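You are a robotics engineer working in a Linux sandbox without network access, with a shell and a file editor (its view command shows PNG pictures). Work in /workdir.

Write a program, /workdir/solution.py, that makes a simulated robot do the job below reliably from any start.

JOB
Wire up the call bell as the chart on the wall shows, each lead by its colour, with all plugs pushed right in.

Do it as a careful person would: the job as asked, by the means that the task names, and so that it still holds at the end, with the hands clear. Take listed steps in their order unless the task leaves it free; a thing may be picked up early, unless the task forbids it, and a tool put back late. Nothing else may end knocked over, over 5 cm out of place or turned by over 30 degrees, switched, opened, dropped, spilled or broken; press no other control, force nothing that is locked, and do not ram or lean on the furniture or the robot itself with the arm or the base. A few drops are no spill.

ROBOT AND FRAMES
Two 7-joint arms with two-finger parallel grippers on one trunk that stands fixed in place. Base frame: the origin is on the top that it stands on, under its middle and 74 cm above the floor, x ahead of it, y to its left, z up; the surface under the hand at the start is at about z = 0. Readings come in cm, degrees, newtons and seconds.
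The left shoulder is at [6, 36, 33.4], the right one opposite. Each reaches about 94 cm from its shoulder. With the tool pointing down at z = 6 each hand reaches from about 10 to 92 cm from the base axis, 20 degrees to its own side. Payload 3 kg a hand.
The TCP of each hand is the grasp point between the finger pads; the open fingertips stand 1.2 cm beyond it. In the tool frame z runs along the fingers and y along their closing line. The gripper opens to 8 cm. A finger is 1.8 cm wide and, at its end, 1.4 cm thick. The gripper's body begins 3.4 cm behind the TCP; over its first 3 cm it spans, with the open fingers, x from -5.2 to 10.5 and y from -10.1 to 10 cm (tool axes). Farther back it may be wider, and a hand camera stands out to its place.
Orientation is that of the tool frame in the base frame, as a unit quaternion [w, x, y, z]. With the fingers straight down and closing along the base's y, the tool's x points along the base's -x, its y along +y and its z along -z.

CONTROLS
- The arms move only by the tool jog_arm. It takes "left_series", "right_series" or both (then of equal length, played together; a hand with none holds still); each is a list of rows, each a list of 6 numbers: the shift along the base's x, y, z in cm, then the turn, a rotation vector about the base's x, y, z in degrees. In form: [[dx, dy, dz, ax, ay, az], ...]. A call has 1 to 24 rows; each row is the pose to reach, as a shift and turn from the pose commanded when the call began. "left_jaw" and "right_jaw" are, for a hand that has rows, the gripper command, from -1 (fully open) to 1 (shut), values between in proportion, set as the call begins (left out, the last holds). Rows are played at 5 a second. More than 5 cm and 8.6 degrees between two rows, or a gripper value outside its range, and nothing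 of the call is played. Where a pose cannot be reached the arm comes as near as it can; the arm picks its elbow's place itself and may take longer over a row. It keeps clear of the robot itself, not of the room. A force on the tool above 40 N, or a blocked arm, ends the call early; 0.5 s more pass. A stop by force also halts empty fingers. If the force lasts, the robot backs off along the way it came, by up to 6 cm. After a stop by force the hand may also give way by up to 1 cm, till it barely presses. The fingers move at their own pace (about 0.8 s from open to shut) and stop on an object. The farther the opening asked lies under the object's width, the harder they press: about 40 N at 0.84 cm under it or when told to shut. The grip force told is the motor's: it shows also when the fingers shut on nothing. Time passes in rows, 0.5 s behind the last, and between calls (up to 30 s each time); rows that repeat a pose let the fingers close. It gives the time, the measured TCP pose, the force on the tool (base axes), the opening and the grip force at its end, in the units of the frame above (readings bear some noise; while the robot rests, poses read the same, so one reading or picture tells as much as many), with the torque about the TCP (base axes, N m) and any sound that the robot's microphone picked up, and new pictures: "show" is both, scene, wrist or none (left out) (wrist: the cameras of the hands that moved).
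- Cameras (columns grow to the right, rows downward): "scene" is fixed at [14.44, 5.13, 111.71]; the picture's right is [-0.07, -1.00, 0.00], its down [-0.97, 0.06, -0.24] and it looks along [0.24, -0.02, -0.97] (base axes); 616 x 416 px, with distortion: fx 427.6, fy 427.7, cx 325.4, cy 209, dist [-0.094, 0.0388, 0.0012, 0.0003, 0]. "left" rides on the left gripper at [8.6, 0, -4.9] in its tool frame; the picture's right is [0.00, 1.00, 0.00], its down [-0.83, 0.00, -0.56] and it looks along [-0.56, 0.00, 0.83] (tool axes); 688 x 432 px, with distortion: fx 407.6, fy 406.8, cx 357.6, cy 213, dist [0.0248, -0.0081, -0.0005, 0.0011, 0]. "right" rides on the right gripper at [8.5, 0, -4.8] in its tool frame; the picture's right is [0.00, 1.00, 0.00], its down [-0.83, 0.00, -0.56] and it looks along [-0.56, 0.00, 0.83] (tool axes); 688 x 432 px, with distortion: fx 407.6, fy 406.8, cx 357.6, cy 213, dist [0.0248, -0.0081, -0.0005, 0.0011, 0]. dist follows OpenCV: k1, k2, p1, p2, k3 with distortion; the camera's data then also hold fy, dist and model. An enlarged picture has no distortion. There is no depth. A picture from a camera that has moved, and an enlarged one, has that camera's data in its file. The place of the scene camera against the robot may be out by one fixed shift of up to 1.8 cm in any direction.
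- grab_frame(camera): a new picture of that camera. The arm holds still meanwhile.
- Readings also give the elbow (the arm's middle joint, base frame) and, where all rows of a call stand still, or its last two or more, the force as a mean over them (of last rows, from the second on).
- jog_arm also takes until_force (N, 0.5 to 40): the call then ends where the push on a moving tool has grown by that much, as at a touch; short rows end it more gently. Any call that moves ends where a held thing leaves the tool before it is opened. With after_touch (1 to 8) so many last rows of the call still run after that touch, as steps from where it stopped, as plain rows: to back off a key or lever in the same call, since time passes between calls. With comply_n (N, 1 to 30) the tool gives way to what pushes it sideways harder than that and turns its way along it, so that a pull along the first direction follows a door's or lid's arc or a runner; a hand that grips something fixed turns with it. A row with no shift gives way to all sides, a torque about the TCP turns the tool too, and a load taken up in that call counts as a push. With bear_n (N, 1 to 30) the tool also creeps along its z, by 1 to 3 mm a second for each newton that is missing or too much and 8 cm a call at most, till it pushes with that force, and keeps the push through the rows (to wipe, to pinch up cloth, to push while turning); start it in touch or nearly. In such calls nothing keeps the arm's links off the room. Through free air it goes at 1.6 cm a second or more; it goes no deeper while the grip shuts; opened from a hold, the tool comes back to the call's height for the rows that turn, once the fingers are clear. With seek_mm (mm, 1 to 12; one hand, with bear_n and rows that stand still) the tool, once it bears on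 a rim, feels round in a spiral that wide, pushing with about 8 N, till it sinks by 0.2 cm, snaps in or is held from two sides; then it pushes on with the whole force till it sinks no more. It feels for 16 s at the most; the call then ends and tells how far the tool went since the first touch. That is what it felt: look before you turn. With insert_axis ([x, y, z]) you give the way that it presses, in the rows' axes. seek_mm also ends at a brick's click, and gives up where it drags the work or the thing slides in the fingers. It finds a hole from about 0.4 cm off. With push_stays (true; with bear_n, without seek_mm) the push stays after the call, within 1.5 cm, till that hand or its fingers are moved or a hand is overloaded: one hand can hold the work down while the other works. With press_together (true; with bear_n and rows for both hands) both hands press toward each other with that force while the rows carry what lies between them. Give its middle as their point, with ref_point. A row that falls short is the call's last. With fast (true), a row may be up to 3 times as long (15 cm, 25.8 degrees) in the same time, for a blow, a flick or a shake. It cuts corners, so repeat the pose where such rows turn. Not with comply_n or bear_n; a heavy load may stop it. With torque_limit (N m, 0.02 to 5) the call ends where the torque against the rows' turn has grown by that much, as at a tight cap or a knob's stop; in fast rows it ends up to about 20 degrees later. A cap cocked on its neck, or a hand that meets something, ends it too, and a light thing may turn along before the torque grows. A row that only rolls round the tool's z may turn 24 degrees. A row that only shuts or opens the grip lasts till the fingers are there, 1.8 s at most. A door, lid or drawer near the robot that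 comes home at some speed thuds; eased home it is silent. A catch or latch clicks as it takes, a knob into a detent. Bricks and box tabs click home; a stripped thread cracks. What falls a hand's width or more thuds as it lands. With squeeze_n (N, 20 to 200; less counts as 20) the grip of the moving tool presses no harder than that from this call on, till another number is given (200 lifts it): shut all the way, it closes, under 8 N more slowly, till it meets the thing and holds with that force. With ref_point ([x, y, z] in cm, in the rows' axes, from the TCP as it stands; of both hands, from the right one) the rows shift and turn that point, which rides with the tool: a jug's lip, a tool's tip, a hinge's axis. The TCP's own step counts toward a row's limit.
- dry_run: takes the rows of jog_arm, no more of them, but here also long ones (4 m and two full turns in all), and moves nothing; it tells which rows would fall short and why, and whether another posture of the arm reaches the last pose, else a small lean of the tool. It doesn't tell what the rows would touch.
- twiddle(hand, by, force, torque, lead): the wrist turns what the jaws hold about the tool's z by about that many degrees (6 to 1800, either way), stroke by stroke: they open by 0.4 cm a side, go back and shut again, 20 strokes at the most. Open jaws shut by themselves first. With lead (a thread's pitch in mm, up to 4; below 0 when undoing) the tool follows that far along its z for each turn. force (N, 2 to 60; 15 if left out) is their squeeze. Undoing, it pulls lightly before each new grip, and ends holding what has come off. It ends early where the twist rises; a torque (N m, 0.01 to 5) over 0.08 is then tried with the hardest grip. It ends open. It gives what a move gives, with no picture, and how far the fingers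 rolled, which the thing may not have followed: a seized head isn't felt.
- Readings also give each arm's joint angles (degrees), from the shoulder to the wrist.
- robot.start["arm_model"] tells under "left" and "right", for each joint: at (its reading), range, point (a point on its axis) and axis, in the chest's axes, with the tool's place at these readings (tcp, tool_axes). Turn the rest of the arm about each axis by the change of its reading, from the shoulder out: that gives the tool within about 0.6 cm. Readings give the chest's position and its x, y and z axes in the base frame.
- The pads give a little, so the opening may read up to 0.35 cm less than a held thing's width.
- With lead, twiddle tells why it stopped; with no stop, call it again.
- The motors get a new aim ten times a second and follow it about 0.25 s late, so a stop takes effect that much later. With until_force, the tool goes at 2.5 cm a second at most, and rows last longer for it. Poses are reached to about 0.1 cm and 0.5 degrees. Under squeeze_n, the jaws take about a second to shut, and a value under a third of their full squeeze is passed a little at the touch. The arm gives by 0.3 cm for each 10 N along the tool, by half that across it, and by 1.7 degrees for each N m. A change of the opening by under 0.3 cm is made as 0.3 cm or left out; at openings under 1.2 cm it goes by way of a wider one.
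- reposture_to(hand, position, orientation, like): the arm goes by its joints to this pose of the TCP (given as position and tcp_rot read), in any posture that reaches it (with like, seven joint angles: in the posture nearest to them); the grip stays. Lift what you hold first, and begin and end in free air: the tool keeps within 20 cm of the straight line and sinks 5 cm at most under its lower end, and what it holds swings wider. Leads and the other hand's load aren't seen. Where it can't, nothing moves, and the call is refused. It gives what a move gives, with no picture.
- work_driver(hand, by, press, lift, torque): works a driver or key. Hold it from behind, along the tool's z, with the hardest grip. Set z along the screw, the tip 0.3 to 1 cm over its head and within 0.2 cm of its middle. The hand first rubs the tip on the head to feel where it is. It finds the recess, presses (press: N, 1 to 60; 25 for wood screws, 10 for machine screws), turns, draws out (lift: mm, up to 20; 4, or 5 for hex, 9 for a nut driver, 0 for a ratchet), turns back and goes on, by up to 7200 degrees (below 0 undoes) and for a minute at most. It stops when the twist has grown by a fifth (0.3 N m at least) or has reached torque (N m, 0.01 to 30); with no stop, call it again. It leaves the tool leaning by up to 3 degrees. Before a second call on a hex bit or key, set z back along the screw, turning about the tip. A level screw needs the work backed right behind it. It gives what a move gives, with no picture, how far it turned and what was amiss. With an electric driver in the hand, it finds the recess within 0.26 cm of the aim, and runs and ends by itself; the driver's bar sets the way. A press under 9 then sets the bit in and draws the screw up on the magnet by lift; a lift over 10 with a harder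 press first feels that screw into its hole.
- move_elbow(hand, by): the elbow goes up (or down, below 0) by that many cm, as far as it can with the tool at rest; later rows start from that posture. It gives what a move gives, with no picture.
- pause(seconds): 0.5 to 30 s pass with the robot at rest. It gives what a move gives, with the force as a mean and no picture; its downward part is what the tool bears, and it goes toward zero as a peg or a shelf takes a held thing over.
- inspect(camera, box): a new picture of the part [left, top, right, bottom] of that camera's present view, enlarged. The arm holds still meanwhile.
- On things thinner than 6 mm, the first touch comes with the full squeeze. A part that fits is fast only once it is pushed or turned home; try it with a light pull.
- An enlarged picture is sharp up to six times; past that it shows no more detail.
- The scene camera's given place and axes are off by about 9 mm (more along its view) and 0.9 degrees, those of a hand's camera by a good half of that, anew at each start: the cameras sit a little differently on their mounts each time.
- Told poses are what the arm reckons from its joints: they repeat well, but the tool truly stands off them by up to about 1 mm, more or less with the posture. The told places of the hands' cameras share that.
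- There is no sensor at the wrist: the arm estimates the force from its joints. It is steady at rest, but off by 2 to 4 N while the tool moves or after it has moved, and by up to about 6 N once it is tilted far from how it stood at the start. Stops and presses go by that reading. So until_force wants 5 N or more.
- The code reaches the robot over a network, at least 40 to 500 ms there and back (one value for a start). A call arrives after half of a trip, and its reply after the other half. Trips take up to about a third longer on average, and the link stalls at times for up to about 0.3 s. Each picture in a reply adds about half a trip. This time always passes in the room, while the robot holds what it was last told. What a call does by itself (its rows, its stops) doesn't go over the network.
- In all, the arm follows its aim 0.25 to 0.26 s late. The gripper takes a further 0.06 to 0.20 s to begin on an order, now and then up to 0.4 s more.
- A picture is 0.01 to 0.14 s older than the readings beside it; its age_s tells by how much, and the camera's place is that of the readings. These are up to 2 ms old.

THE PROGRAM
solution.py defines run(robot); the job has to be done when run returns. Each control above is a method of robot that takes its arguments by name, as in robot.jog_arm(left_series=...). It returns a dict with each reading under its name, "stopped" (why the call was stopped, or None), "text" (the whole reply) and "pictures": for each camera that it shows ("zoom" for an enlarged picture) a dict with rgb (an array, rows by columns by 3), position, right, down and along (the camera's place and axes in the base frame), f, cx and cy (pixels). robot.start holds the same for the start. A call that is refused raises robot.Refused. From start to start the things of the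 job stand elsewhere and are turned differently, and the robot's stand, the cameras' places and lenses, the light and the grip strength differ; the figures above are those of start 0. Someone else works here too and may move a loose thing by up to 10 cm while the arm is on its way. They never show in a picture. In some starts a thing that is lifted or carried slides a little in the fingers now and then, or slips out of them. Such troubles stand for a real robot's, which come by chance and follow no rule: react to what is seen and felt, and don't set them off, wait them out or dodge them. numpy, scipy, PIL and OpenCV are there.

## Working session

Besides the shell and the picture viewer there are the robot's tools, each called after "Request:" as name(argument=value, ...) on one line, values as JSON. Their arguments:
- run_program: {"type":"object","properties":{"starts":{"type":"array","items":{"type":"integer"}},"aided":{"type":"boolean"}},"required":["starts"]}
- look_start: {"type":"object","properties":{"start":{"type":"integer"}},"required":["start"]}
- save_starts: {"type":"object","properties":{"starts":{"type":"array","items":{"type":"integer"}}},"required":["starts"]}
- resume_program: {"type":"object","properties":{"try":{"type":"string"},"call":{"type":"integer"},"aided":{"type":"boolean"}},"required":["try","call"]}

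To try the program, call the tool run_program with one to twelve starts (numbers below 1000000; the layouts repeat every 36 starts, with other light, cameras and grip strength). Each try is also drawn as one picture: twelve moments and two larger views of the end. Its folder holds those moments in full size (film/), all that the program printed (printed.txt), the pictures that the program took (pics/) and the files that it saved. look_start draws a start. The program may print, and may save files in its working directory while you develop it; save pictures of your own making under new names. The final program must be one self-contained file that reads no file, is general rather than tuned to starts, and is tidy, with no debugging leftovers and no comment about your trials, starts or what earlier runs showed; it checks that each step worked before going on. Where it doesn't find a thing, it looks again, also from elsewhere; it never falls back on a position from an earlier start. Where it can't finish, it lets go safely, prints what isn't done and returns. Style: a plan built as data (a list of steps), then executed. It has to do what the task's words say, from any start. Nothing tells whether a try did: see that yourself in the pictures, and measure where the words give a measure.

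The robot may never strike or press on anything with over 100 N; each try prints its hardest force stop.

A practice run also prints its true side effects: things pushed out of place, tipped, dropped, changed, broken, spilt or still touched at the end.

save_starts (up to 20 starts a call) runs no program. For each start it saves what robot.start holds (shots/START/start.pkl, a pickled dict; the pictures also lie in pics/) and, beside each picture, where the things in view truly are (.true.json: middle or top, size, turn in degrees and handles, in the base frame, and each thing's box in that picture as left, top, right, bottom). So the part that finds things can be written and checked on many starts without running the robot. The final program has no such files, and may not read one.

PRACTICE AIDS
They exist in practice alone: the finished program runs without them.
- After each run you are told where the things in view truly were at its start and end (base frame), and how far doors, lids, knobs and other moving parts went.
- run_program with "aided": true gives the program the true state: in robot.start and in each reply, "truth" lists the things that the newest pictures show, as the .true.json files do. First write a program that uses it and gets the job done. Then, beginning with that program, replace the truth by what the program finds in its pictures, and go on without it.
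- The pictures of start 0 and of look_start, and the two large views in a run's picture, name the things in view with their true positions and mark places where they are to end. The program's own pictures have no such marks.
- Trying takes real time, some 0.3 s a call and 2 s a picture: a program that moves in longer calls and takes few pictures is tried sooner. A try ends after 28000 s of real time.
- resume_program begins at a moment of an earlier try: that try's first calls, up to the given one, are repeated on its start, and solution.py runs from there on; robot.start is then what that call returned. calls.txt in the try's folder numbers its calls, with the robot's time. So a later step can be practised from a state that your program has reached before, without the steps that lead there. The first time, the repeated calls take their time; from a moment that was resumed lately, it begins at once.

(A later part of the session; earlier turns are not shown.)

```bash
cd /workdir && cat src/70_skills.py dev/rec.py dev/e7.py; cat tmp/ld.py tmp/lg.sh tmp/vm.py
```

```text
# ---------------------------------------------------------------- the work

class Socket:
    def __init__(self, place):
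        self.place, self.name, self.colour, self.filled = place, "", None, False
        self.last_seen, self.tries = None, 0


class Job:
    """What is known of the call bell, and the steps that wire it."""

    def __init__(self, robot):
        self.rig, self.sockets, self.loose = Rig(robot), [], []
        self.hands = list(self.rig.hands.values())

    @property
    def room(self):
        return self.rig.room

    def hands_for(self, y):
        """Both hands, first the one that works best at y: the one from across."""
        return sorted(self.hands, key=lambda hand: hand.sign * y)

    def seated(self, socket):
        return Plug(socket.colour, socket.place, self.room.inward)

    def solid(self):
        """Points on the plugs that are in."""
        hoops = [self.seated(socket).hoop(along, BODY_RADIUS)
                 for socket in self.sockets if socket.filled for along in np.arange(-4.0, 0.1, 1.0)]
        return np.vstack([np.zeros((0, 3))] + hoops)

    # -------- looking

    def park(self):
        for hand in self.hands:
            hand.park()

    def survey(self):
        """Finds the sockets from many sides, which also tells how each camera sits on its hand."""
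        sightings = []
        for hand, (y, distance, yaw, tilt) in product(self.hands, SURVEY_VIEWS):
            hand.swing(camera_pose(self.room.world([0, -hand.sign * y, SOCKET_HEIGHT]), distance, -hand.sign * yaw, tilt))
            view = hand.look()
            sightings += [(hand, view, pixel) for pixel in find_rings(view, self.room)]
        for _ in range(2):
            places, misses = adjust(socket_row(sightings), self.hands)
        self.sockets = [Socket(place) for place in places]
        middle = (places[0] + places[-1]) / 2
        self.rig.room = Room(np.r_[middle[:2], places[:, 2].mean() - SOCKET_HEIGHT], heading(places[0] - places[-1]) - 90, 0.0)

    def glance(self, hands, poses):
        """A map of the board from the first of poses that one of hands can take, or None."""
        for hand, pose in product(hands, poses):
            q = hand.best_posture(pose)[1]
            if q is not None:
                hand.swing(pose, q, opening=8.0)
                return BoardMap(hand.look(), self.room)
        return None

    def note_plugs(self, board):
        """Updates the loose plugs with what a map shows, and returns these."""
        found = [plug for colour in COLOURS for plug in board.plugs(colour)]
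        shown = board.sample(cv2.erode(board.seen.astype(np.uint8), np.ones((31, 31))),
                             np.reshape([plug.middle for plug in self.loose], (-1, 3)), order=0)
        self.loose = found + [plug for plug, visible in zip(self.loose, shown) if not visible
                              and all(np.linalg.norm(plug.middle - other.middle) > 1.2 for other in found)]
        return found

    def scan_board(self):
        for y in (15, -15):
            self.note_plugs(self.glance(self.hands_for(y), [camera_pose(self.room.world([-15, y, 0]), 34, 0, 0)]))

    def plug_for(self, socket):
        """Of the loose plugs of its colour, the one on the socket's side."""
        partner = next(other for other in self.sockets if other.colour == socket.colour and other is not socket)
        return max((plug for plug in self.loose if plug.colour == socket.colour), default=None,
                   key=lambda plug: plug.middle @ (socket.place - partner.place))

    def study(self, socket):
        """Finds the plug for a socket and looks at it from above and from both sides."""
        for _ in range(4):
            expected = self.plug_for(socket)
            if expected is None:
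                self.scan_board()
                continue
            hands = self.hands_for(expected.middle[1] + socket.place[1])
            top = self.glance(hands, [camera_pose(expected.middle - 2 * self.room.inward, 27, 0, tilt) for tilt in (-16, -8, 0)])
            found = self.note_plugs(top)
            plug = self.plug_for(socket)
            if plug in found and np.linalg.norm(plug.middle - expected.middle) < 7:
                break
        else:
            raise Setback(f"no loose {socket.colour} plug was found")
        boards = [top]
        for side in (1, -1):
            poses = [camera_pose(plug.middle - 1.5 * self.room.inward, 27, side * yaw, tilt)
                     for yaw, tilt in ((42, 10), (42, 0), (28, 5), (15, 10))]
            boards += [board for board in [self.glance(hands, poses)] if board]
        plug, fit = fit_plug(plug, boards)
        if fit < 0.6:
            raise Setback(f"the {socket.colour} plug was moved")
        return Scene(plug, boards, [other for other in found if np.linalg.norm(other.middle - plug.middle) > 1])

    # -------- choosing

    def reach(self, grip, then, hands, finish=()):
        """A hand and a posture above grip from which it can take hold and jog on through then and finish, or None."""
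        above, solid = grip.shifted(-4.5 * grip.R[:, 2] + 6 * UP), self.solid()
        path = [above, grip.shifted(-4.5 * grip.R[:, 2]), grip] + then
        if not all(hand_is_clear(a.towards(b, share), self.room, solid) for a, b in zip(path, path[1:]) for share in (0.5, 1)):
            return None
        options = [(*hand.best_posture(above, path[1:] + list(finish), low=True), hand) for hand in hands]
        options = [(min(comfort, 12) - 3 * hands.index(hand), hand, q) for comfort, q, hand in options if q is not None]
        return max(options, key=lambda option: option[0])[1:] if options else None

    def carry_route(self, grip, way_out, socket, roll):
        """The poses from a grip on the board to just before the socket, and the pose with the plug home."""
        home = push_pose(self.seated(socket), roll)
        front = home.shifted(-(PIN_LENGTH[socket.colour] + 0.6) * self.room.inward)
        clear = grip.shifted(0.4 * UP + way_out)
        return [grip.shifted(0.4 * UP), clear, clear.shifted((front.p[2] + 3.5 - clear.p[2]) * UP), front.shifted(3.5 * UP), front], home

    def reach_socket(self, grip, way_out, socket):
        """A hand, its posture and its roll about the pin for taking a plug straight to its socket, or None."""
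        hands = self.hands_for(socket.place[1])
        for rolled, group in ((0, hands), (1, hands[:1]), (1, hands[1:])):
            roll = 8.0 * rolled * group[0].sign
            route, home = self.carry_route(grip, way_out, socket, roll)
            choice = self.reach(grip, route[:3], group, route[3:] + [home])
            if choice:
                return (*choice, roll)
        return None

    def move_route(self, scene, grip, place):
        """The poses that take a plug to place, or that draw it along by its cable."""
        if grip.use == "draw":
            way = (grip.pose.p - scene.plug.at(PUSH_GRIP[0])) * [1, 1, 0]
            way += 2.0 * unit(way)
            return [grip.pose.shifted(0.6 * UP), grip.pose.shifted(way + 0.6 * UP), grip.pose.shifted(way)]
        turned = place.frame @ scene.plug.frame.T
        end = Pose(place.shoulder + turned @ (grip.pose.p - scene.plug.shoulder), turned @ grip.pose.R)
        clear = grip.pose.shifted(0.4 * UP + scene.way_out())
        return [grip.pose.shifted(0.4 * UP), clear, clear.shifted(2.2 * UP), end.shifted(2.6 * UP), end.shifted(0.1 * UP)]

    # -------- handling

    def take(self, hand, q, scene, grip):
        """Comes down on a plug, with a last look from close by, and takes hold. Returns the pose of the hold."""
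        near = grip.pose.shifted(-4.5 * grip.pose.R[:, 2])
        hand.swing(near.shifted(6 * UP), q, opening=grip.opening)
        hand.move(near, until_force=GUARD)
        pose = grip.pose
        if grip.use != "draw":
            close = BoardMap(hand.look(), self.room)
            plug, fit = fit_plug(scene.plug, scene.boards[:1] + [close])
            if Outline(close, plug).overlap(plug) < 0.55 or np.linalg.norm(plug.middle - scene.plug.middle) > 0.6:
                raise Setback(f"the {plug.colour} plug was moved")
            turned = plug.frame @ scene.plug.frame.T
            pose = Pose(plug.shoulder + turned @ (pose.p - scene.plug.shoulder), turned @ pose.R)
        hand.jog(pose.shifted(-2.5 * pose.R[:, 2]), pose, step=0.5, until_force=GUARD)
        if hand.pose.gap(pose)[0] > 0.35:
            raise Setback("something lies under the fingers")
        hand.set_jaws(0.0)
        if not hand.holds(0.12 if grip.use == "draw" else 1.0):
            raise Setback(f"the fingers missed the {scene.plug.colour} plug")
        return pose

    def let_go(self, hand):
        """Opens the fingers and takes the hand up and away."""
        if hand.pose.p[2] > 16:
            return
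        hand.jog(opening=2.4, settle=3)
        hand.aim = hand.pose
        hand.jog(hand.pose.shifted(-4.5 * hand.pose.R[:, 2]), until_force=2 * GUARD)
        x = self.room.local(hand.pose.p)[0]
        hand.move(hand.pose.shifted((19 - hand.pose.p[2]) * UP + min(0.0, -9 - x) * self.room.inward))

    def push_home(self, hand, home, pin):
        """Pushes the held plug into the socket before it, till it snaps."""
        inward = self.room.inward
        reply = hand.jog(home, step=0.3, until_force=GUARD)
        snapped = "snap" in reply["text"]
        if not reply["stopped"] and not snapped:
            raise Setback("the plug met nothing")
        reply = hand.jog(bear_n=28, seek_mm=4, insert_axis=inward.tolist())
        snapped |= "snap" in reply["text"]
        if not snapped:
            raise Setback("the plug did not snap in")

    def plug_in(self, hand, q, roll, scene, grip, socket):
        held = self.take(hand, q, scene, grip)
        route, home = self.carry_route(held, scene.way_out(), socket, roll)
        try:
            hand.move(*route[:3], until_force=GUARD + 2)
            self.peek(hand)
            hand.move(*route[3:], until_force=GUARD + 2)
            self.peek(hand)
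            if not hand.holds(1.0):
                raise Setback(f"the {socket.colour} plug slipped out")
            self.push_home(hand, home, scene.plug.pin)
        except Setback:
            if hand.holds(0.12):
                hand.jog(hand.pose.shifted(min(0.0, (route[-1].p - hand.pose.p) @ self.room.inward) * self.room.inward))
                hand.jog(hand.pose.shifted((route[2].p[2] - hand.pose.p[2]) * UP), route[2], route[1], until_force=2 * GUARD)
            raise
        socket.filled = True
        self.loose.remove(min(self.loose, key=lambda plug: np.linalg.norm(plug.middle - scene.plug.middle)))
        self.let_go(hand)

    def peek(self, hand):
        return hand.look(hand.pose.p - 0.6 * UP, 6)

    def make_room(self, scene, socket, grips):
        """Moves a plug that cannot be taken as it lies to where it can."""
        places = (place for place in scene.open_places()[:40] if self.reach_socket(push_pose(place), np.zeros(3), socket))
        place = next(places, None)
        for grip in grips[:40]:
            if grip.use == "set" and place is None:
                continue
            route = self.move_route(scene, grip, place)
            choice = self.reach(grip.pose, route, self.hands_for(scene.plug.middle[1] + socket.place[1]))
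            if choice:
                note("   moving", grip.use, round(grip.cost, 1), place and (np.round(place.shoulder, 1), round(heading(place.axis))))
                self.take(*choice, scene, grip)
                choice[0].jog(*route, until_force=GUARD + 2)
                self.let_go(choice[0])
                return True
        return False

    def connect(self, socket):
        """Puts a plug of the socket's colour into it."""
        for _ in range(5):
            scene = self.study(socket)
            grip = min(scene.push_grips(), key=lambda grip: grip.cost)
            others = sorted(scene.moving_grips(), key=lambda grip: grip.cost)
            choice = self.reach_socket(grip.pose, scene.way_out(), socket)
            note("   plug", np.round(scene.plug.shoulder, 1), round(heading(scene.plug.axis)), "push", round(grip.cost, 1), choice and (choice[0].side, choice[2]),
                 "other", others[0].use, round(others[0].cost, 1), "out", np.round(scene.way_out(), 1), "cable", len(scene.cable))
            keep(scene)
            if (choice is None or grip.cost > others[0].cost + 2) and self.make_room(scene, socket, others):
                continue
            if choice is None:
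                break
            return self.plug_in(*choice, scene, grip, socket)
        raise Setback(f"the {socket.colour} plug lies where it cannot be taken")


# ---- development recorder
import pickle, os, sys, time
_N = [0]
_LOG = open('log.txt', 'a', buffering=1)
def note(*a): print(*a, file=_LOG)
_call = Rig.call
def _logged(self, name, **k):
    r = _call(self, name, **k)
    _N[0] += 1
    h = k.get('hand') or k.get('camera') or ('left' if 'left_series' in k else 'right')
    if h not in ('left', 'right'): h = 'left'
    if name not in ('grab_frame', 'inspect'):
        ex = {a: b for a, b in k.items() if not a.endswith('series') and a not in ('hand', 'position', 'orientation', 'like')}
        note(f"#{_N[0]} t={r.get('time')} {name} {h} {len(k.get(h + '_series', []))} {ex} -> p={r.get(h + '_position')} F={r.get(h + '_force')} o={r.get(h + '_opening')} g={r.get(h + '_grip_force')} q={np.round(r.get(h + '_joint angles', [0])).astype(int).tolist()}",
              ('DEV %.0f' % np.abs(np.array(k['like']) - r[h + '_joint angles']).max()) if 'like' in k else '', (r.get('stopped') or '')[:110])
        extra = [l for l in r['text'].split('\n') if not l.startswith(('time', 'left_', 'right_', 'chest', 'head', 'stops so far')) and 'joints allow' not in l]
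        extra = [l for l in extra if not l.startswith('stopped in')]
        if extra: note('     ', extra)
    for c, p in (r.get('pictures') or {}).items():
        f = sys._getframe(1); tags = []
        while f and len(tags) < 4:
            tags.append(f.f_code.co_name); f = f.f_back
        tag = [t for t in tags if t not in ('look', '<listcomp>', '<genexpr>')][0]
        q = dict(p); q['png'] = cv2.imencode('.png', p['rgb'])[1]; del q['rgb']
        q['state'] = {a: b for a, b in r.items() if a != 'pictures'}; q['side'] = h
        q['mount'] = self.hands[h].mount.copy(); q['room'] = (self.room.origin, self.room.yaw)
        pickle.dump(q, open(f'v{_N[0]:04d}_{h[0]}_{tag}.pkl', 'wb'))
        note(f"#{_N[0]} picture {h} {tag}")
        if tag in ('peek', 'take'):
            hp = self.hands[h].pose
            T = [t for t in r.get('truth', []) if 'plug' in t['name']]
            if T:
                t = min(T, key=lambda t: np.linalg.norm(t['centre'] - hp.p - (4 * hp.R[:, 2] if tag == 'take' else 0)))
                M = hp.R @ attitude(0, PUSH_TILT).T
                note('   truth', t['name'], t['centre'], t['yaw'] + 90, t['tilt'], 'INHAND' if tag == 'peek' else '', np.round((t['centre'] - hp.p) @ M + PUSH_GRIP + [4 - t['size'][2] / 2, 0, 0], 2) if tag == 'peek' else '')
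    return r
Rig.call = _logged
def keep(scene):
    pickle.dump(dict(plug=(scene.plug.colour, scene.plug.shoulder, scene.plug.axis), clutter=scene.clutter.astype(np.float16), cable=scene.cable), open(f's{_N[0]:04d}.pk', 'wb'))
PAIRS = [('blue', 9), ('blue', 3), ('yellow', 10), ('yellow', 5), ('red', 7), ('red', 2), ('green', 6), ('green', 4), ('black', 1), ('black', 0)]
def run(robot):
    job = Job(robot); job.park(); job.survey()
    note(np.round([s.place for s in job.sockets], 2).tolist())
    for c, k in PAIRS: job.sockets[k].colour = c
    job.scan_board()
    queue = [k for c, k in PAIRS]
    while queue:
        k = queue[0]; s = job.sockets[k]
        note('=====', s.colour, k)
        try:
            job.connect(s); queue.pop(0)
        except Setback as e:
            note('SETBACK', e); print(s.colour, k, str(e)[:90]); s.tries += 1
            if s.tries >= 3: queue.pop(0)
            for h in job.hands:
                try: job.let_go(h)
                except Setback as e: note('SETBACK2', e)
    job.park()
import sys,glob,pickle,json,os,time
exec(''.join(open(f).read() for f in sorted(glob.glob('/workdir/src/*.py'))))
def loadv(f,mount=None):
    d=pickle.load(open(f,'rb')); d['rgb']=cv2.imdecode(d['png'],1)
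    v=View(d,d['mount'] if mount is None else mount); v.side=d['side']; v.state=d['state']; v.file=f; return v
def save(f,rgb): cv2.imwrite(f,np.clip(rgb,0,255).astype(np.uint8)[...,::-1])
np.set_printoptions(precision=2,suppress=True,linewidth=200)
def truth(n):
    out=[]
    for c in ('scene','left','right'):
        for t in json.load(open(f'/workdir/shots/{n%36}/pics/000_{c}.true.json'))['things']:
            if 'plug' in t['name'] and not any(np.allclose(t['centre'],o[3]) for o in out):
                a=np.array([np.cos(np.radians(t['yaw']+90)),np.sin(np.radians(t['yaw']+90)),0]); L=t['size'][2]
                out.append((t['name'].split()[0],np.array(t['centre'])+a*(4-L/2),a,t['centre']))
    return out
def roomof(f):
    d=pickle.load(open(f,'rb')); return Room(d['room'][0],d['room'][1],0)
def vtruth(v):
    out=[]
    for t in v.state.get('truth',[]):
        if 'plug' in t['name']:
            a=turn('z',t['yaw']+90)[:,0]; out.append((t['name'].split()[0],np.array(t['centre'])+a*(4-t['size'][2]/2),a,t['tilt']))
    return out
def err(p,T):
    c,s,a,tilt=min(T,key=lambda t:np.linalg.norm(t[1]-p.shoulder)+100*(t[0]!=p.colour)); d=p.shoulder-s
    return np.array([d@a,d@np.cross(UP,a),d[2],(heading(p.axis)-heading(a)+180)%360-180,np.degrees(p.axis[2]),tilt-90])
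#!/bin/bash
# usage: lg.sh dir pattern [n]
sed -n "/^===== $2/,/^===== /p" $1/log.txt | grep -v -e ' picture ' -e "^      \['stops so far[^']*'\]" | sed 's/ q=\[.*\]//' | cut -c1-${3:-230}
import cv2,pickle,numpy as np,sys
def load(f):
    d=pickle.load(open(f,'rb')); return cv2.imdecode(d['png'],1)[::-1,::-1,::-1].copy()
out=sys.argv[1]; cols=int(sys.argv[2]); sc=float(sys.argv[3]); ims=[]
for f in sys.argv[4:]:
    im=cv2.resize(load(f),(int(688*sc),int(432*sc)),interpolation=cv2.INTER_AREA)
    cv2.putText(im,f.split('/')[-2].split('_')[-1][5:]+' '+f.split('/')[-1][:-4],(5,int(432*sc)-6),0,0.45,(255,0,255),1)
    ims.append(im)
while len(ims)%cols: ims.append(np.zeros_like(ims[0]))
cv2.imwrite(out,np.vstack([np.hstack(ims[i:i+cols]) for i in range(0,len(ims),cols)]))
```

```bash
cd /workdir && ls runs/010_start1 | head -30; ls runs/010_start1/film; grep -n -e '=====' -e SETBACK -e '   plug' -e moving runs/010_start1/log.txt | cut -c1-200 | head -60; echo; grep -n -e '=====' -e SETBACK -e '   plug' -e moving runs/010_start8/log.txt | cut -c1-200
```

```text
calls.txt
film
film.png
log.txt
pics
printed.txt
s0053.pk
s0077.pk
s0095.pk
s0119.pk
s0144.pk
s0166.pk
solution.py
v0007_l_survey.pkl
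v0010_l_survey.pkl
v0013_l_survey.pkl
v0016_l_survey.pkl
v0019_l_survey.pkl
v0025_r_survey.pkl
v0028_r_survey.pkl
v0031_r_survey.pkl
v0034_r_survey.pkl
v0037_r_survey.pkl
v0040_r_glance.pkl
v0044_l_glance.pkl
v0047_l_glance.pkl
v0050_l_glance.pkl
v0053_l_glance.pkl
v0057_l_take.pkl
v0061_l_peek.pkl
00_0s.png
01_24s.png
02_41s.png
03_69s.png
04_96s.png
05_128s.png
06_154s.png
07_201s.png
08_258s.png
09_321s.png
10_376s.png
11_445s.png
46:===== blue 9
56:   plug [ 44.2 -27.3   1.3] -2 push 0.0 ('left', 0.0) other set 0.2 out [-0.  0. -0.] cable 12
76:===== blue 3
86:   plug [ 46.2 -20.1   1.5] -21 push 22.7 ('right', -0.0) other draw 3.1 out [-0.  0. -0.] cable 12
87:   moving draw 3.1 (array([ 42.2, -16.1,   1.3]), 0)
106:   plug [ 42.7 -13.4   1.3] 13 push 0.0 ('left', -0.0) other set 0.2 out [-0. -0. -0.] cable 12
126:===== yellow 10
136:   plug [45.3 -6.   1.3] 13 push 0.0 ('left', 0.0) other set 0.2 out [-0. -0. -0.] cable 12
156:===== yellow 5
167:   plug [44.2  1.8  1.3] 26 push 117.1 ('left', -0.0) other set 6.2 out [-0. -0. -0.] cable 12
168:   moving set 21.5 (array([34.2,  8.8,  1.3]), 0)
180:SETBACK the right hand did not get to its place (stopped in row 3 (right hand): the force on the tool passed its limit at 52 N (the readings are from after the stop); the commanded pose is now the
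184:SETBACK2 the right hand did not get to its place (stopped in row 3 (right hand): the force on the tool passed its limit at 60 N (the readings are from after the stop); the commanded pose is now th
185:===== yellow 5
195:   plug [43.5  6.   1.3] 47 push 106.3 ('right', -0.0) other set 46.8 out [-1.2 -1.3 -0. ] cable 12
196:   moving draw 47.0 (array([36.5, 10. ,  1.3]), 0)
206:SETBACK the right hand did not get to its place (stopped in row 4 (right hand): the force on the tool passed its limit at 57 N (the readings are from after the stop); the commanded pose is now the
210:SETBACK2 the right hand did not get to its place (stopped in row 3 (right hand): the force on the tool passed its limit at 56 N (the readings are from after the stop); the commanded pose is now th
211:===== yellow 5
214:SETBACK the right arm was stopped (stopped (right hand): the force on the tool passed its limit at 47 N (the readings are from after the stop); the commanded pose is now the measured one)
218:SETBACK2 the right hand did not get to its place (stopped in row 2 (right hand): the force on the tool passed its limit at 46 N (the readings are from after the stop); the commanded pose is now th
219:===== red 7
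222:SETBACK the right arm was stopped (stopped (right hand): the force on the tool passed its limit at 50 N (the readings are from after the stop); the commanded pose is now the measured one)
226:SETBACK2 the right hand did not get to its place (stopped in row 3 (right hand): the force on the tool passed its limit at 62 N (the readings are from after the stop); the commanded pose is now th
227:===== red 7
230:SETBACK the right arm was stopped (stopped (right hand): the force on the tool passed its limit at 46 N (the readings are from after the stop); the commanded pose is now the measured one)
234:SETBACK2 the right hand did not get to its place (stopped in row 3 (right hand): the force on the tool passed its limit at 47 N (the readings are from after the stop); the commanded pose is now th
235:===== red 7
238:SETBACK the right arm was stopped (stopped (right hand): the force on the tool passed its limit at 57 N (the readings are from after the stop); the commanded pose is now the measured one)
239:===== red 2
242:SETBACK the right arm was stopped (stopped (right hand): the force on the tool passed its limit at 58 N (the readings are from after the stop); the commanded pose is now the measured one)
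246:SETBACK2 the right hand did not get to its place (stopped in row 3 (right hand): the force on the tool passed its limit at 46 N (the readings are from after the stop); the commanded pose is now th
247:===== red 2
250:SETBACK the right arm was stopped (stopped (right hand): the force on the tool passed its limit at 46 N (the readings are from after the stop); the commanded pose is now the measured one)
254:SETBACK2 the right hand did not get to its place (stopped in row 2 (right hand): the force on the tool passed its limit at 46 N (the readings are from after the stop); the commanded pose is now th
255:===== red 2
258:SETBACK the right arm was stopped (stopped (right hand): the force on the tool passed its limit at 58 N (the readings are from after the stop); the commanded pose is now the measured one)
262:SETBACK2 the right hand did not get to its place (stopped in row 3 (right hand): the force on the tool passed its limit at 46 N (the readings are from after the stop); the commanded pose is now th
263:===== green 6
266:SETBACK the right arm was stopped (stopped (right hand): the force on the tool passed its limit at 52 N (the readings are from after the stop); the commanded pose is now the measured one)
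270:SETBACK2 the right hand did not get to its place (stopped in row 3 (right hand): the force on the tool passed its limit at 56 N (the readings are from after the stop); the commanded pose is now th
271:===== green 6
274:SETBACK the right arm was stopped (stopped (right hand): the force on the tool passed its limit at 56 N (the readings are from after the stop); the commanded pose is now the measured one)
278:SETBACK2 the right hand did not get to its place (stopped in row 3 (right hand): the force on the tool passed its limit at 66 N (the readings are from after the stop); the commanded pose is now th
279:===== green 6
282:SETBACK the right arm was stopped (stopped (right hand): the force on the tool passed its limit at 46 N (the readings are from after the stop); the commanded pose is now the measured one)
286:SETBACK2 the right hand did not get to its place (stopped in row 3 (right hand): the force on the tool passed its limit at 57 N (the readings are from after the stop); the commanded pose is now th
287:===== green 4
290:SETBACK the right arm was stopped (stopped (right hand): the force on the tool passed its limit at 52 N (the readings are from after the stop); the commanded pose is now the measured one)
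294:SETBACK2 the right hand did not get to its place (stopped in row 3 (right hand): the force on the tool passed its limit at 51 N (the readings are from after the stop); the commanded pose is now th
295:===== green 4
298:SETBACK the right arm was stopped (stopped (right hand): the force on the tool passed its limit at 62 N (the readings are from after the stop); the commanded pose is now the measured one)
302:SETBACK2 the right hand did not get to its place (stopped in row 2 (right hand): the force on the tool passed its limit at 57 N (the readings are from after the stop); the commanded pose is now th
303:===== green 4
306:SETBACK the right arm was stopped (stopped (right hand): the force on the tool passed its limit at 44 N (the readings are from after the stop); the commanded pose is now the measured one)
310:SETBACK2 the right hand did not get to its place (stopped in row 3 (right hand): the force on the tool passed its limit at 46 N (the readings are from after the stop); the commanded pose is now th
311:===== black 1
314:SETBACK the right arm was stopped (stopped (right hand): the force on the tool passed its limit at 61 N (the readings are from after the stop); the commanded pose is now the measured one)
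318:SETBACK2 the right hand did not get to its place (stopped in row 2 (right hand): the force on the tool passed its limit at 61 N (the readings are from after the stop); the commanded pose is now th
319:===== black 1

45:===== blue 9
55:   plug [ 37.4 -27.3   1.3] 0 push 0.0 ('left', 0.0) other set 0.2 out [-0. -0.  0.] cable 12
75:===== blue 3
85:   plug [ 42.2 -16.2   1.3] 6 push 120.4 ('left', -0.0) other draw 4.5 out [-0. -0. -0.] cable 12
86:   moving draw 4.5 (array([ 36.7, -20.1,   1.3]), 0)
109:   plug [ 32.6 -16.2   1.3] 58 push 2.7 None other draw 3.6 out [-0. -0.  0.] cable 12
110:   moving draw 4.4 (array([ 34.6, -23.2,   1.3]), 0)
129:   plug [ 24.7 -21.1   1.3] 98 push 4.0 None other draw 5.3 out [ 0. -0. -0.] cable 11
130:   moving draw 5.3 (array([ 31.2, -21.1,   1.3]), 0)
146:   plug [ 24.3 -24.9   1.3] 116 push 15.1 None other draw 4.5 out [ 2.2 -4.5 -0. ] cable 11
147:   moving draw 5.3 (array([ 30.8, -22.9,   1.3]), 0)
154:SETBACK the fingers missed the blue plug
158:===== blue 3
166:   plug [ 24.3 -24.9   1.4] 116 push 23.5 None other draw 4.5 out [ 2.2 -4.5 -0. ] cable 11
167:   moving draw 5.3 (array([ 30.8, -22.9,   1.3]), 0)
174:SETBACK the fingers missed the blue plug
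178:===== blue 3
186:   plug [ 24.3 -24.9   1.3] 116 push 24.1 None other draw 4.5 out [ 2.3 -4.5 -0. ] cable 11
187:   moving draw 5.3 (array([ 30.8, -22.9,   1.3]), 0)
194:SETBACK the fingers missed the blue plug
198:===== yellow 10
209:   plug [ 41.9 -14.7   1.3] 5 push 0.0 ('left', 0.0) other set 0.2 out [-0. -0. -0.] cable 12
229:===== yellow 5
239:   plug [41.4 -7.4  1.3] 40 push 0.0 ('left', -0.0) other set 1.7 out [-0. -0. -0.] cable 12
259:===== red 7
269:   plug [39.5 -4.5  1.3] -8 push 10.8 ('left', 0.0) other draw 3.0 out [-4.9  0.7  0. ] cable 12
270:   moving draw 3.0 (array([35.5, -2.5,  1.3]), 0)
289:   plug [33.8 -4.1  1.3] -11 push 0.0 ('left', 0.0) other set 0.2 out [-0.  0.  0.] cable 12
309:===== red 2
320:   plug [40.7  3.3  1.3] 36 push 0.0 ('left', -0.0) other set 0.3 out [-0. -0. -0.] cable 12
343:SETBACK the left hand did not get to its place (stopped in row 6 (left hand): the arm was blocked (forearm on something outside); the commanded pose is now the measured one)
344:===== red 2
403:SETBACK no loose red plug was found
404:===== red 2
461:SETBACK no loose red plug was found
462:===== green 6
480:   plug [40.8  7.5  1.3] -6 push 79.5 ('right', 0.0) other draw 3.0 out [-0.  0. -0.] cable 12
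481:   moving draw 3.0 (array([35.3, 10.5,  1.3]), 0)
515:   plug [35.1  7.8  1.3] -6 push 0.0 ('right', 0.0) other set 0.2 out [-1.7  0.2 -0. ] cable 12
546:===== green 4
562:   plug [41.  14.7  1.3] 49 push 21.7 ('right', -0.0) other draw 4.5 out [-0. -0. -0.] cable 12
563:   moving draw 4.5 (array([37. , 14.7,  1.3]), 0)
602:   plug [32.3  6.8  1.3] 67 push 3.7 None other set 2.1 out [-0. -0.  0.] cable 12
603:   moving set 2.1 (array([29.8,  7.8,  1.3]), 0)
639:   plug [32.   8.3  1.3] 54 push 0.7 ('left', -0.0) other set 1.2 out [-0. -0.  0.] cable 12
674:===== black 1
704:   plug [39.5 22.3  1.3] 0 push 0.0 ('right', -0.0) other set 0.2 out [-0.  0.  0.] cable 12
735:===== black 0
769:   plug [40.6 30.9  1.3] 30 push 0.0 ('right', -0.0) other set 0.3 out [-0. -0.  0.] cable 12
```

View /workdir/start0/pics/000_scene.png

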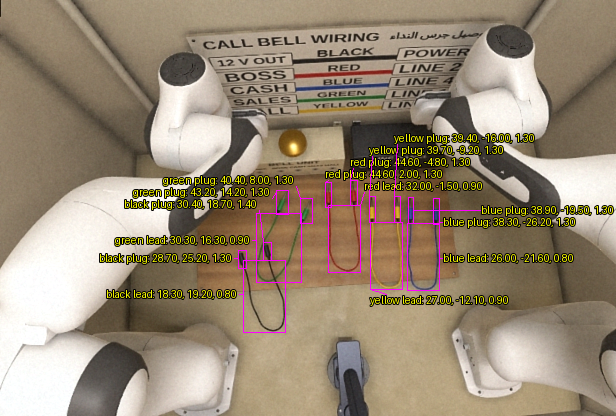

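View /workdir/runs/010_start8/film.png

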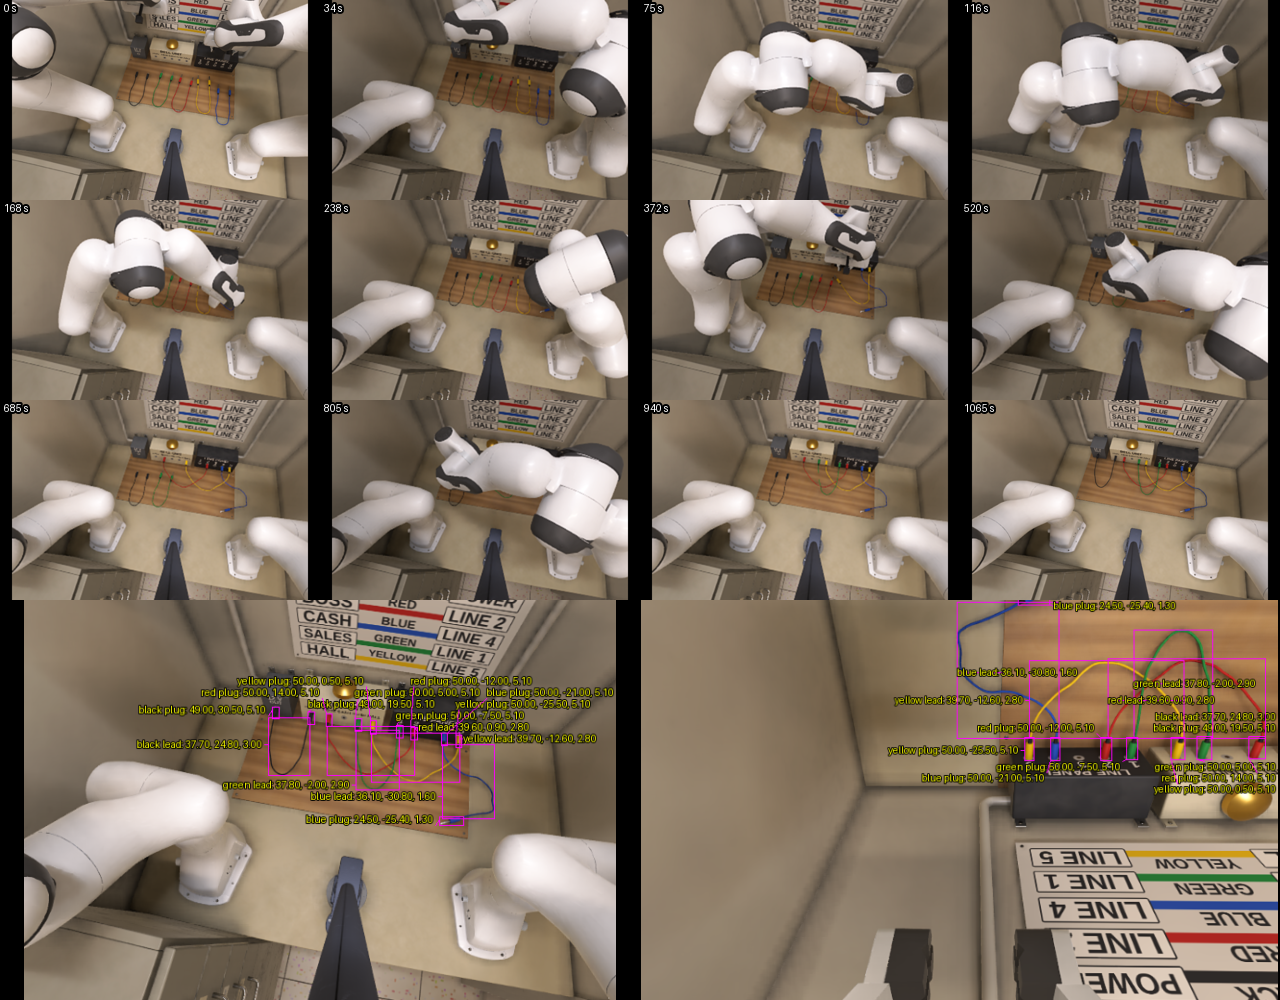

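View /workdir/runs/010_start1/film.png

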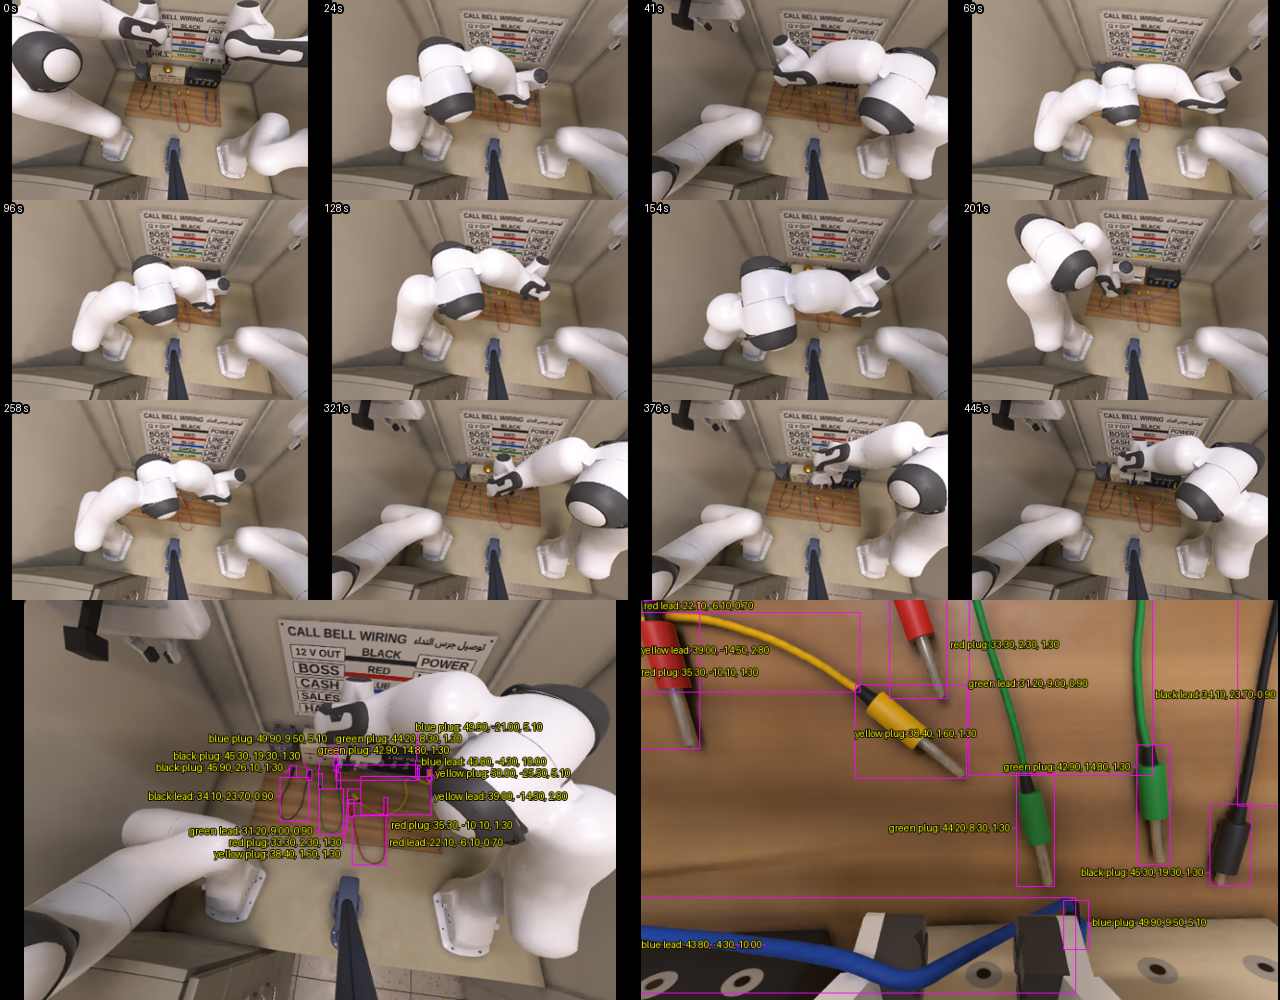

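```bash
cd /workdir && sed -n 156,184p runs/010_start1/log.txt | sed 's/ q=\[.*\]//' | cut -c1-250; echo; sed -n 309,344p runs/010_start8/log.txt | cut -c1-260
```

```text
===== yellow 5
#135 t=263.5 reposture_to left 0 {} -> p=[27.99, 34.99, 60.03] F=[0.8, -0.8, -0.6] o=2.44 g=0.0 DEV 0 
#136 t=266.7 reposture_to right 0 {} -> p=[38.8, 0.21, 19.87] F=[-0.8, 0.9, 0.5] o=8.0 g=0.1 DEV 1 
#137 t=267.9 jog_arm right 3 {'right_jaw': -1.0} -> p=[38.81, 0.2, 19.88] F=[-0.7, 0.9, 0.5] o=8.0 g=0.1  
#138 picture right glance
#139 t=271.1 reposture_to right 0 {} -> p=[34.28, -5.18, 17.39] F=[0.2, 0.4, -0.1] o=8.0 g=0.1 DEV 3 
#140 t=272.3 jog_arm right 3 {'right_jaw': -1.0} -> p=[34.3, -5.19, 17.4] F=[0.1, 0.4, -0.1] o=8.0 g=0.1  
#141 picture right glance
#142 t=274.8 reposture_to right 0 {} -> p=[34.34, 7.51, 17.36] F=[-1.2, -0.3, 0.5] o=8.0 g=0.1 DEV 3 
#143 t=276.0 jog_arm right 3 {'right_jaw': -1.0} -> p=[34.35, 7.49, 17.36] F=[-1.2, -0.2, 0.4] o=8.0 g=0.1  
#144 picture right glance
   plug [44.2  1.8  1.3] 26 push 117.1 ('left', -0.0) other set 6.2 out [-0. -0. -0.] cable 12
   moving set 21.5 (array([34.2,  8.8,  1.3]), 0)
#145 t=280.5 reposture_to right 0 {} -> p=[43.52, 1.44, 12.74] F=[-1.6, -0.2, 0.7] o=8.0 g=0.1 DEV 3 
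#146 t=282.3 jog_arm right 3 {'right_jaw': 0.42500000000000004} -> p=[43.51, 1.44, 12.73] F=[-1.6, -0.1, 0.5] o=2.29 g=0.0  
#147 t=285.7 jog_arm right 5 {'until_force': 8.0} -> p=[43.5, 1.45, 6.7] F=[-0.8, 1.3, 0.2] o=2.29 g=0.1  
#148 picture right take
   truth yellow plug [43.6, 1.5, 1.3] 26.0 90  
#149 t=289.0 jog_arm right 12 {'until_force': 8.0} -> p=[43.55, 1.44, 2.2] F=[-1.3, 0.7, 0.8] o=2.29 g=0.2  
#150 t=290.4 jog_arm right 3 {'right_jaw': 1.0} -> p=[43.53, 1.47, 2.21] F=[-1.1, 0.0, 0.4] o=1.25 g=41.3  
#151 t=294.8 jog_arm right 11 {'until_force': 10.0} -> p=[39.7, 4.43, 4.87] F=[5.1, -0.1, 0.7] o=1.25 g=41.0  stopped in row 6 (right hand): the force on the tool changed by as much as was asked; the commanded pose now l
#152 t=297.0 jog_arm right 3 {'right_jaw': 0.4} -> p=[39.87, 4.34, 4.91] F=[0.8, -1.3, 0.5] o=2.35 g=0.0  
#153 t=299.7 jog_arm right 4 {'until_force': 16.0} -> p=[40.16, 4.36, 8.83] F=[6.4, 0.3, -3.7] o=2.35 g=0.1  stopped in row 3 (right hand): the force on the tool changed by as much as was asked; the commanded pose now l
#154 t=301.6 jog_arm right 6 {} -> p=[41.33, 4.11, 11.65] F=[6.0, 0.5, -8.0] o=2.35 g=0.1  stopped in row 3 (right hand): the force on the tool passed its limit at 52 N (the readings are from after the
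SETBACK the right hand did not get to its place (stopped in row 3 (right hand): the force on the tool passed its limit at 52 N (the readings are from after the stop); the commanded pose is now the measured one)
#155 t=302.7 jog_arm right 3 {'right_jaw': 0.4} -> p=[41.48, 4.11, 11.65] F=[5.2, -0.4, -6.3] o=2.35 g=0.0  
#156 t=304.3 jog_arm right 4 {'until_force': 16.0} -> p=[41.82, 3.96, 12.49] F=[5.8, 0.9, -7.4] o=2.35 g=0.2  stopped in row 1 (right hand): the force on the tool changed by as much as was asked; the commanded pose now l
#157 t=305.4 jog_arm right 5 {} -> p=[42.08, 3.65, 14.88] F=[-1.4, -0.5, -0.1] o=2.35 g=0.1  stopped in row 3 (right hand): the force on the tool passed its limit at 60 N (the readings are from after the
SETBACK2 the right hand did not get to its place (stopped in row 3 (right hand): the force on the tool passed its limit at 60 N (the readings are from after the stop); the commanded pose is now the measured one)

===== red 2
#263 t=508.0 reposture_to left 0 {} -> p=[27.9, 35.04, 59.98] F=[2.0, -0.3, 0.6] o=2.37 g=0.0 q=[3, -52, 0, 121, 0, 111, 2] DEV 0 
#264 t=511.0 reposture_to right 0 {} -> p=[35.21, 2.46, 19.79] F=[1.5, -0.4, -0.9] o=2.41 g=0.0 q=[83, 7, -34, 131, 20, 55, 36] DEV 3 
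#265 t=512.8 jog_arm right 3 {'right_jaw': -1.0} -> p=[35.21, 2.45, 19.8] F=[1.6, -0.4, -0.9] o=7.99 g=0.0 q=[83, 7, -34, 131, 20, 55, 36]  
#266 picture right glance
#267 t=516.0 reposture_to right 0 {} -> p=[30.89, -3.96, 17.26] F=[-0.4, -1.4, -1.3] o=7.99 g=0.0 q=[112, -20, -68, 158, -47, 27, 44] DEV 0 
#268 t=517.1 jog_arm right 3 {'right_jaw': -1.0} -> p=[30.92, -3.97, 17.26] F=[-0.4, -1.2, -1.1] o=7.99 g=0.0 q=[112, -20, -68, 158, -47, 27, 44]  
#269 picture right glance
#270 t=519.7 reposture_to right 0 {} -> p=[30.82, 8.78, 17.33] F=[-0.3, -1.0, -1.1] o=7.99 g=0.0 q=[131, 24, -68, 132, 19, 43, 92] DEV 2 
#271 t=520.9 jog_arm right 3 {'right_jaw': -1.0} -> p=[30.85, 8.74, 17.32] F=[-0.2, -0.9, -1.1] o=7.99 g=0.0 q=[131, 24, -68, 132, 19, 43, 92]  
#272 picture right glance
   plug [40.7  3.3  1.3] 36 push 0.0 ('left', -0.0) other set 0.3 out [-0. -0. -0.] cable 12
#273 t=526.4 reposture_to right 0 {} -> p=[27.96, -35.03, 60.04] F=[0.5, 0.7, -0.9] o=7.99 g=0.0 q=[3, -52, 0, 121, 0, 111, 2] DEV 0 
#274 t=528.6 reposture_to left 0 {} -> p=[33.99, 0.01, 31.98] F=[1.0, 1.3, 1.0] o=2.37 g=0.0 q=[51, -15, 1, 137, 0, 58, 52] DEV 1 
#275 t=531.2 reposture_to left 0 {} -> p=[36.98, 0.61, 12.25] F=[-0.4, -0.3, 0.5] o=2.37 g=0.0 q=[118, 22, -61, 143, -10, 28, 103] DEV 1 
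#276 t=532.4 jog_arm left 3 {'left_jaw': 0.42500000000000004} -> p=[36.99, 0.61, 12.25] F=[-0.5, -0.3, 0.4] o=2.37 g=0.0 q=[118, 22, -61, 143, -10, 28, 103]  
#277 t=535.7 jog_arm left 5 {'until_force': 8.0} -> p=[36.98, 0.59, 6.23] F=[2.1, 0.0, 1.3] o=2.37 g=0.1 q=[106, 31, -48, 142, -3, 20, 101]  
#278 picture left take
   truth red plug [40.2, 2.9, 1.3] 36.0 90  
#279 t=538.9 jog_arm left 11 {'until_force': 8.0} -> p=[38.42, 1.68, 2.18] F=[1.3, 0.2, 1.2] o=2.37 g=0.0 q=[99, 37, -42, 140, 0, 14, 99]  
#280 t=540.5 jog_arm left 3 {'left_jaw': 1.0} -> p=[38.42, 1.69, 2.18] F=[1.4, 0.4, 1.1] o=1.29 g=25.3 q=[98, 37, -42, 140, 0, 14, 99]  
#281 t=544.6 jog_arm left 7 {'until_force': 10.0} -> p=[38.43, 1.69, 9.42] F=[1.4, 0.0, -1.4] o=1.29 g=25.0 q=[110, 26, -55, 143, -6, 23, 100]  
#282 picture left peek
   truth red plug [40.2, 3.0, 8.6] 36.0 90 INHAND [0.   0.01 0.05]
#283 t=552.6 jog_arm left 11 {'until_force': 10.0} -> p=[44.23, 14.0, 5.89] F=[1.4, 0.1, 2.0] o=1.29 g=25.3 q=[82, 30, -51, 155, -29, -17, 68]  
#284 picture left peek
   truth red plug [46.4, 14.0, 5.1] 0.0 90 INHAND [-0.03  0.    0.08]
#285 t=555.5 jog_arm left 15 {'until_force': 8.0} -> p=[46.74, 13.99, 5.95] F=[5.4, -0.4, 0.7] o=1.29 g=24.9 q=[76, 30, -48, 152, -30, -16, 67]  stopped in row 11 (left hand): the force on the tool changed by as much as was asked; the commanded pose now l
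#286 t=562.4 jog_arm left 2 {'bear_n': 28, 'seek_mm': 4, 'insert_axis': [0.9999992668822936, -0.0012108818587356412, -0.0]} -> p=[47.89, 13.96, 5.97] F=[0.1, -0.2, 0.8] o=1.29 g=25.2 q=[67, 27, -41, 149, -32, -10, 66]  stopped in row 2 (left hand): it sank and
      ['the left tool went since the first touch: [1.15, -0.06, 0.0]', 'heard: snap']
#287 t=563.8 jog_arm left 3 {'left_jaw': 0.4} -> p=[47.89, 13.96, 5.96] F=[0.3, 0.4, 0.2] o=2.41 g=0.0 q=[67, 27, -41, 149, -32, -10, 66]  
#288 t=566.5 jog_arm left 4 {'until_force': 16.0} -> p=[46.26, 13.86, 10.13] F=[1.2, 1.2, 0.3] o=2.41 g=0.0 q=[78, 18, -50, 153, -33, -4, 65]  
#289 t=569.1 jog_arm left 6 {} -> p=[41.35, 13.64, 18.72] F=[1.5, -0.5, 2.0] o=2.41 g=0.1 q=[91, -21, -63, 157, -70, 30, 87]  stopped in row 6 (left hand): the arm was blocked (forearm on something outside); the commanded pose is now th
      ['the left forearm leant on something, up to 142 N', 'hardest press of base, trunk or arm so far: 140 N']
SETBACK the left hand did not get to its place (stopped in row 6 (left hand): the arm was blocked (forearm on something outside); the commanded pose is now the measured one)
===== red 2
```

```bash
cd /workdir && ls runs/010_start8/v*glance* | sed 's/.*\///' | tr '\n' ' ' | cut -c1-900; python3 tmp/vm.py tmp/m.png 3 0.66 runs/010_start1/v0047* runs/010_start1/v0071* runs/010_start1/v0089* runs/010_start1/v0113* runs/010_start1/v0138* runs/010_start1/v0141* runs/010_start8/v0069* runs/010_start8/v009[0-3]* runs/010_start8/v010[6-9]* 2>&1 | tail -1
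```

```text
v0039_r_glance.pkl v0043_l_glance.pkl v0046_l_glance.pkl v0049_l_glance.pkl v0052_l_glance.pkl v0070_l_glance.pkl v0073_l_glance.pkl v0076_l_glance.pkl v0088_l_glance.pkl v0091_l_glance.pkl v0094_l_glance.pkl v0097_l_glance.pkl v0109_l_glance.pkl v0112_l_glance.pkl v0115_l_glance.pkl v0127_l_glance.pkl v0130_l_glance.pkl v0143_l_glance.pkl v0146_l_glance.pkl v0159_l_glance.pkl v0162_l_glance.pkl v0175_l_glance.pkl v0178_l_glance.pkl v0181_l_glance.pkl v0199_l_glance.pkl v0202_l_glance.pkl v0205_l_glance.pkl v0223_l_glance.pkl v0226_l_glance.pkl v0229_l_glance.pkl v0241_l_glance.pkl v0244_l_glance.pkl v0247_l_glance.pkl v0266_r_glance.pkl v0269_r_glance.pkl v0272_r_glance.pkl v0294_r_glance.pkl v0298_l_glance.pkl v0302_r_glance.pkl v0306_l_glance.pkl v0310_r_glance.pkl v0314_l_glance.pkl v0318_r_glance.pkl v0322_l_glance.pkl v0326_r_glance.pkl v0330_l_glance.pkl v0334_r_glance.pkl v0338_l
FileNotFoundError: [Errno 2] No such file or directory: 'runs/010_start8/v0069*'
```

```bash
cd /workdir && ls runs/010_start1/v*glance* | sed 's/.*\///' | tr '\n' ' ' | cut -c1-600; R=runs/010_start8; S=runs/010_start1; python3 tmp/vm.py tmp/m.png 3 0.66 $R/v0043* $R/v0070* $R/v0091* $R/v0109* $R/v0223* $R/v0266* $S/v0044* $(ls $S/v*glance* | sed -n '6p;12p') $S/v0138* $S/v0141* $S/v0144*  2>&1 | tail -1
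```

```text
v0040_r_glance.pkl v0044_l_glance.pkl v0047_l_glance.pkl v0050_l_glance.pkl v0053_l_glance.pkl v0071_l_glance.pkl v0074_l_glance.pkl v0077_l_glance.pkl v0089_l_glance.pkl v0092_l_glance.pkl v0095_l_glance.pkl v0113_l_glance.pkl v0116_l_glance.pkl v0119_l_glance.pkl v0138_r_glance.pkl v0141_r_glance.pkl v0144_r_glance.pkl v0160_r_glance.pkl v0163_r_glance.pkl v0166_r_glance.pkl 
```

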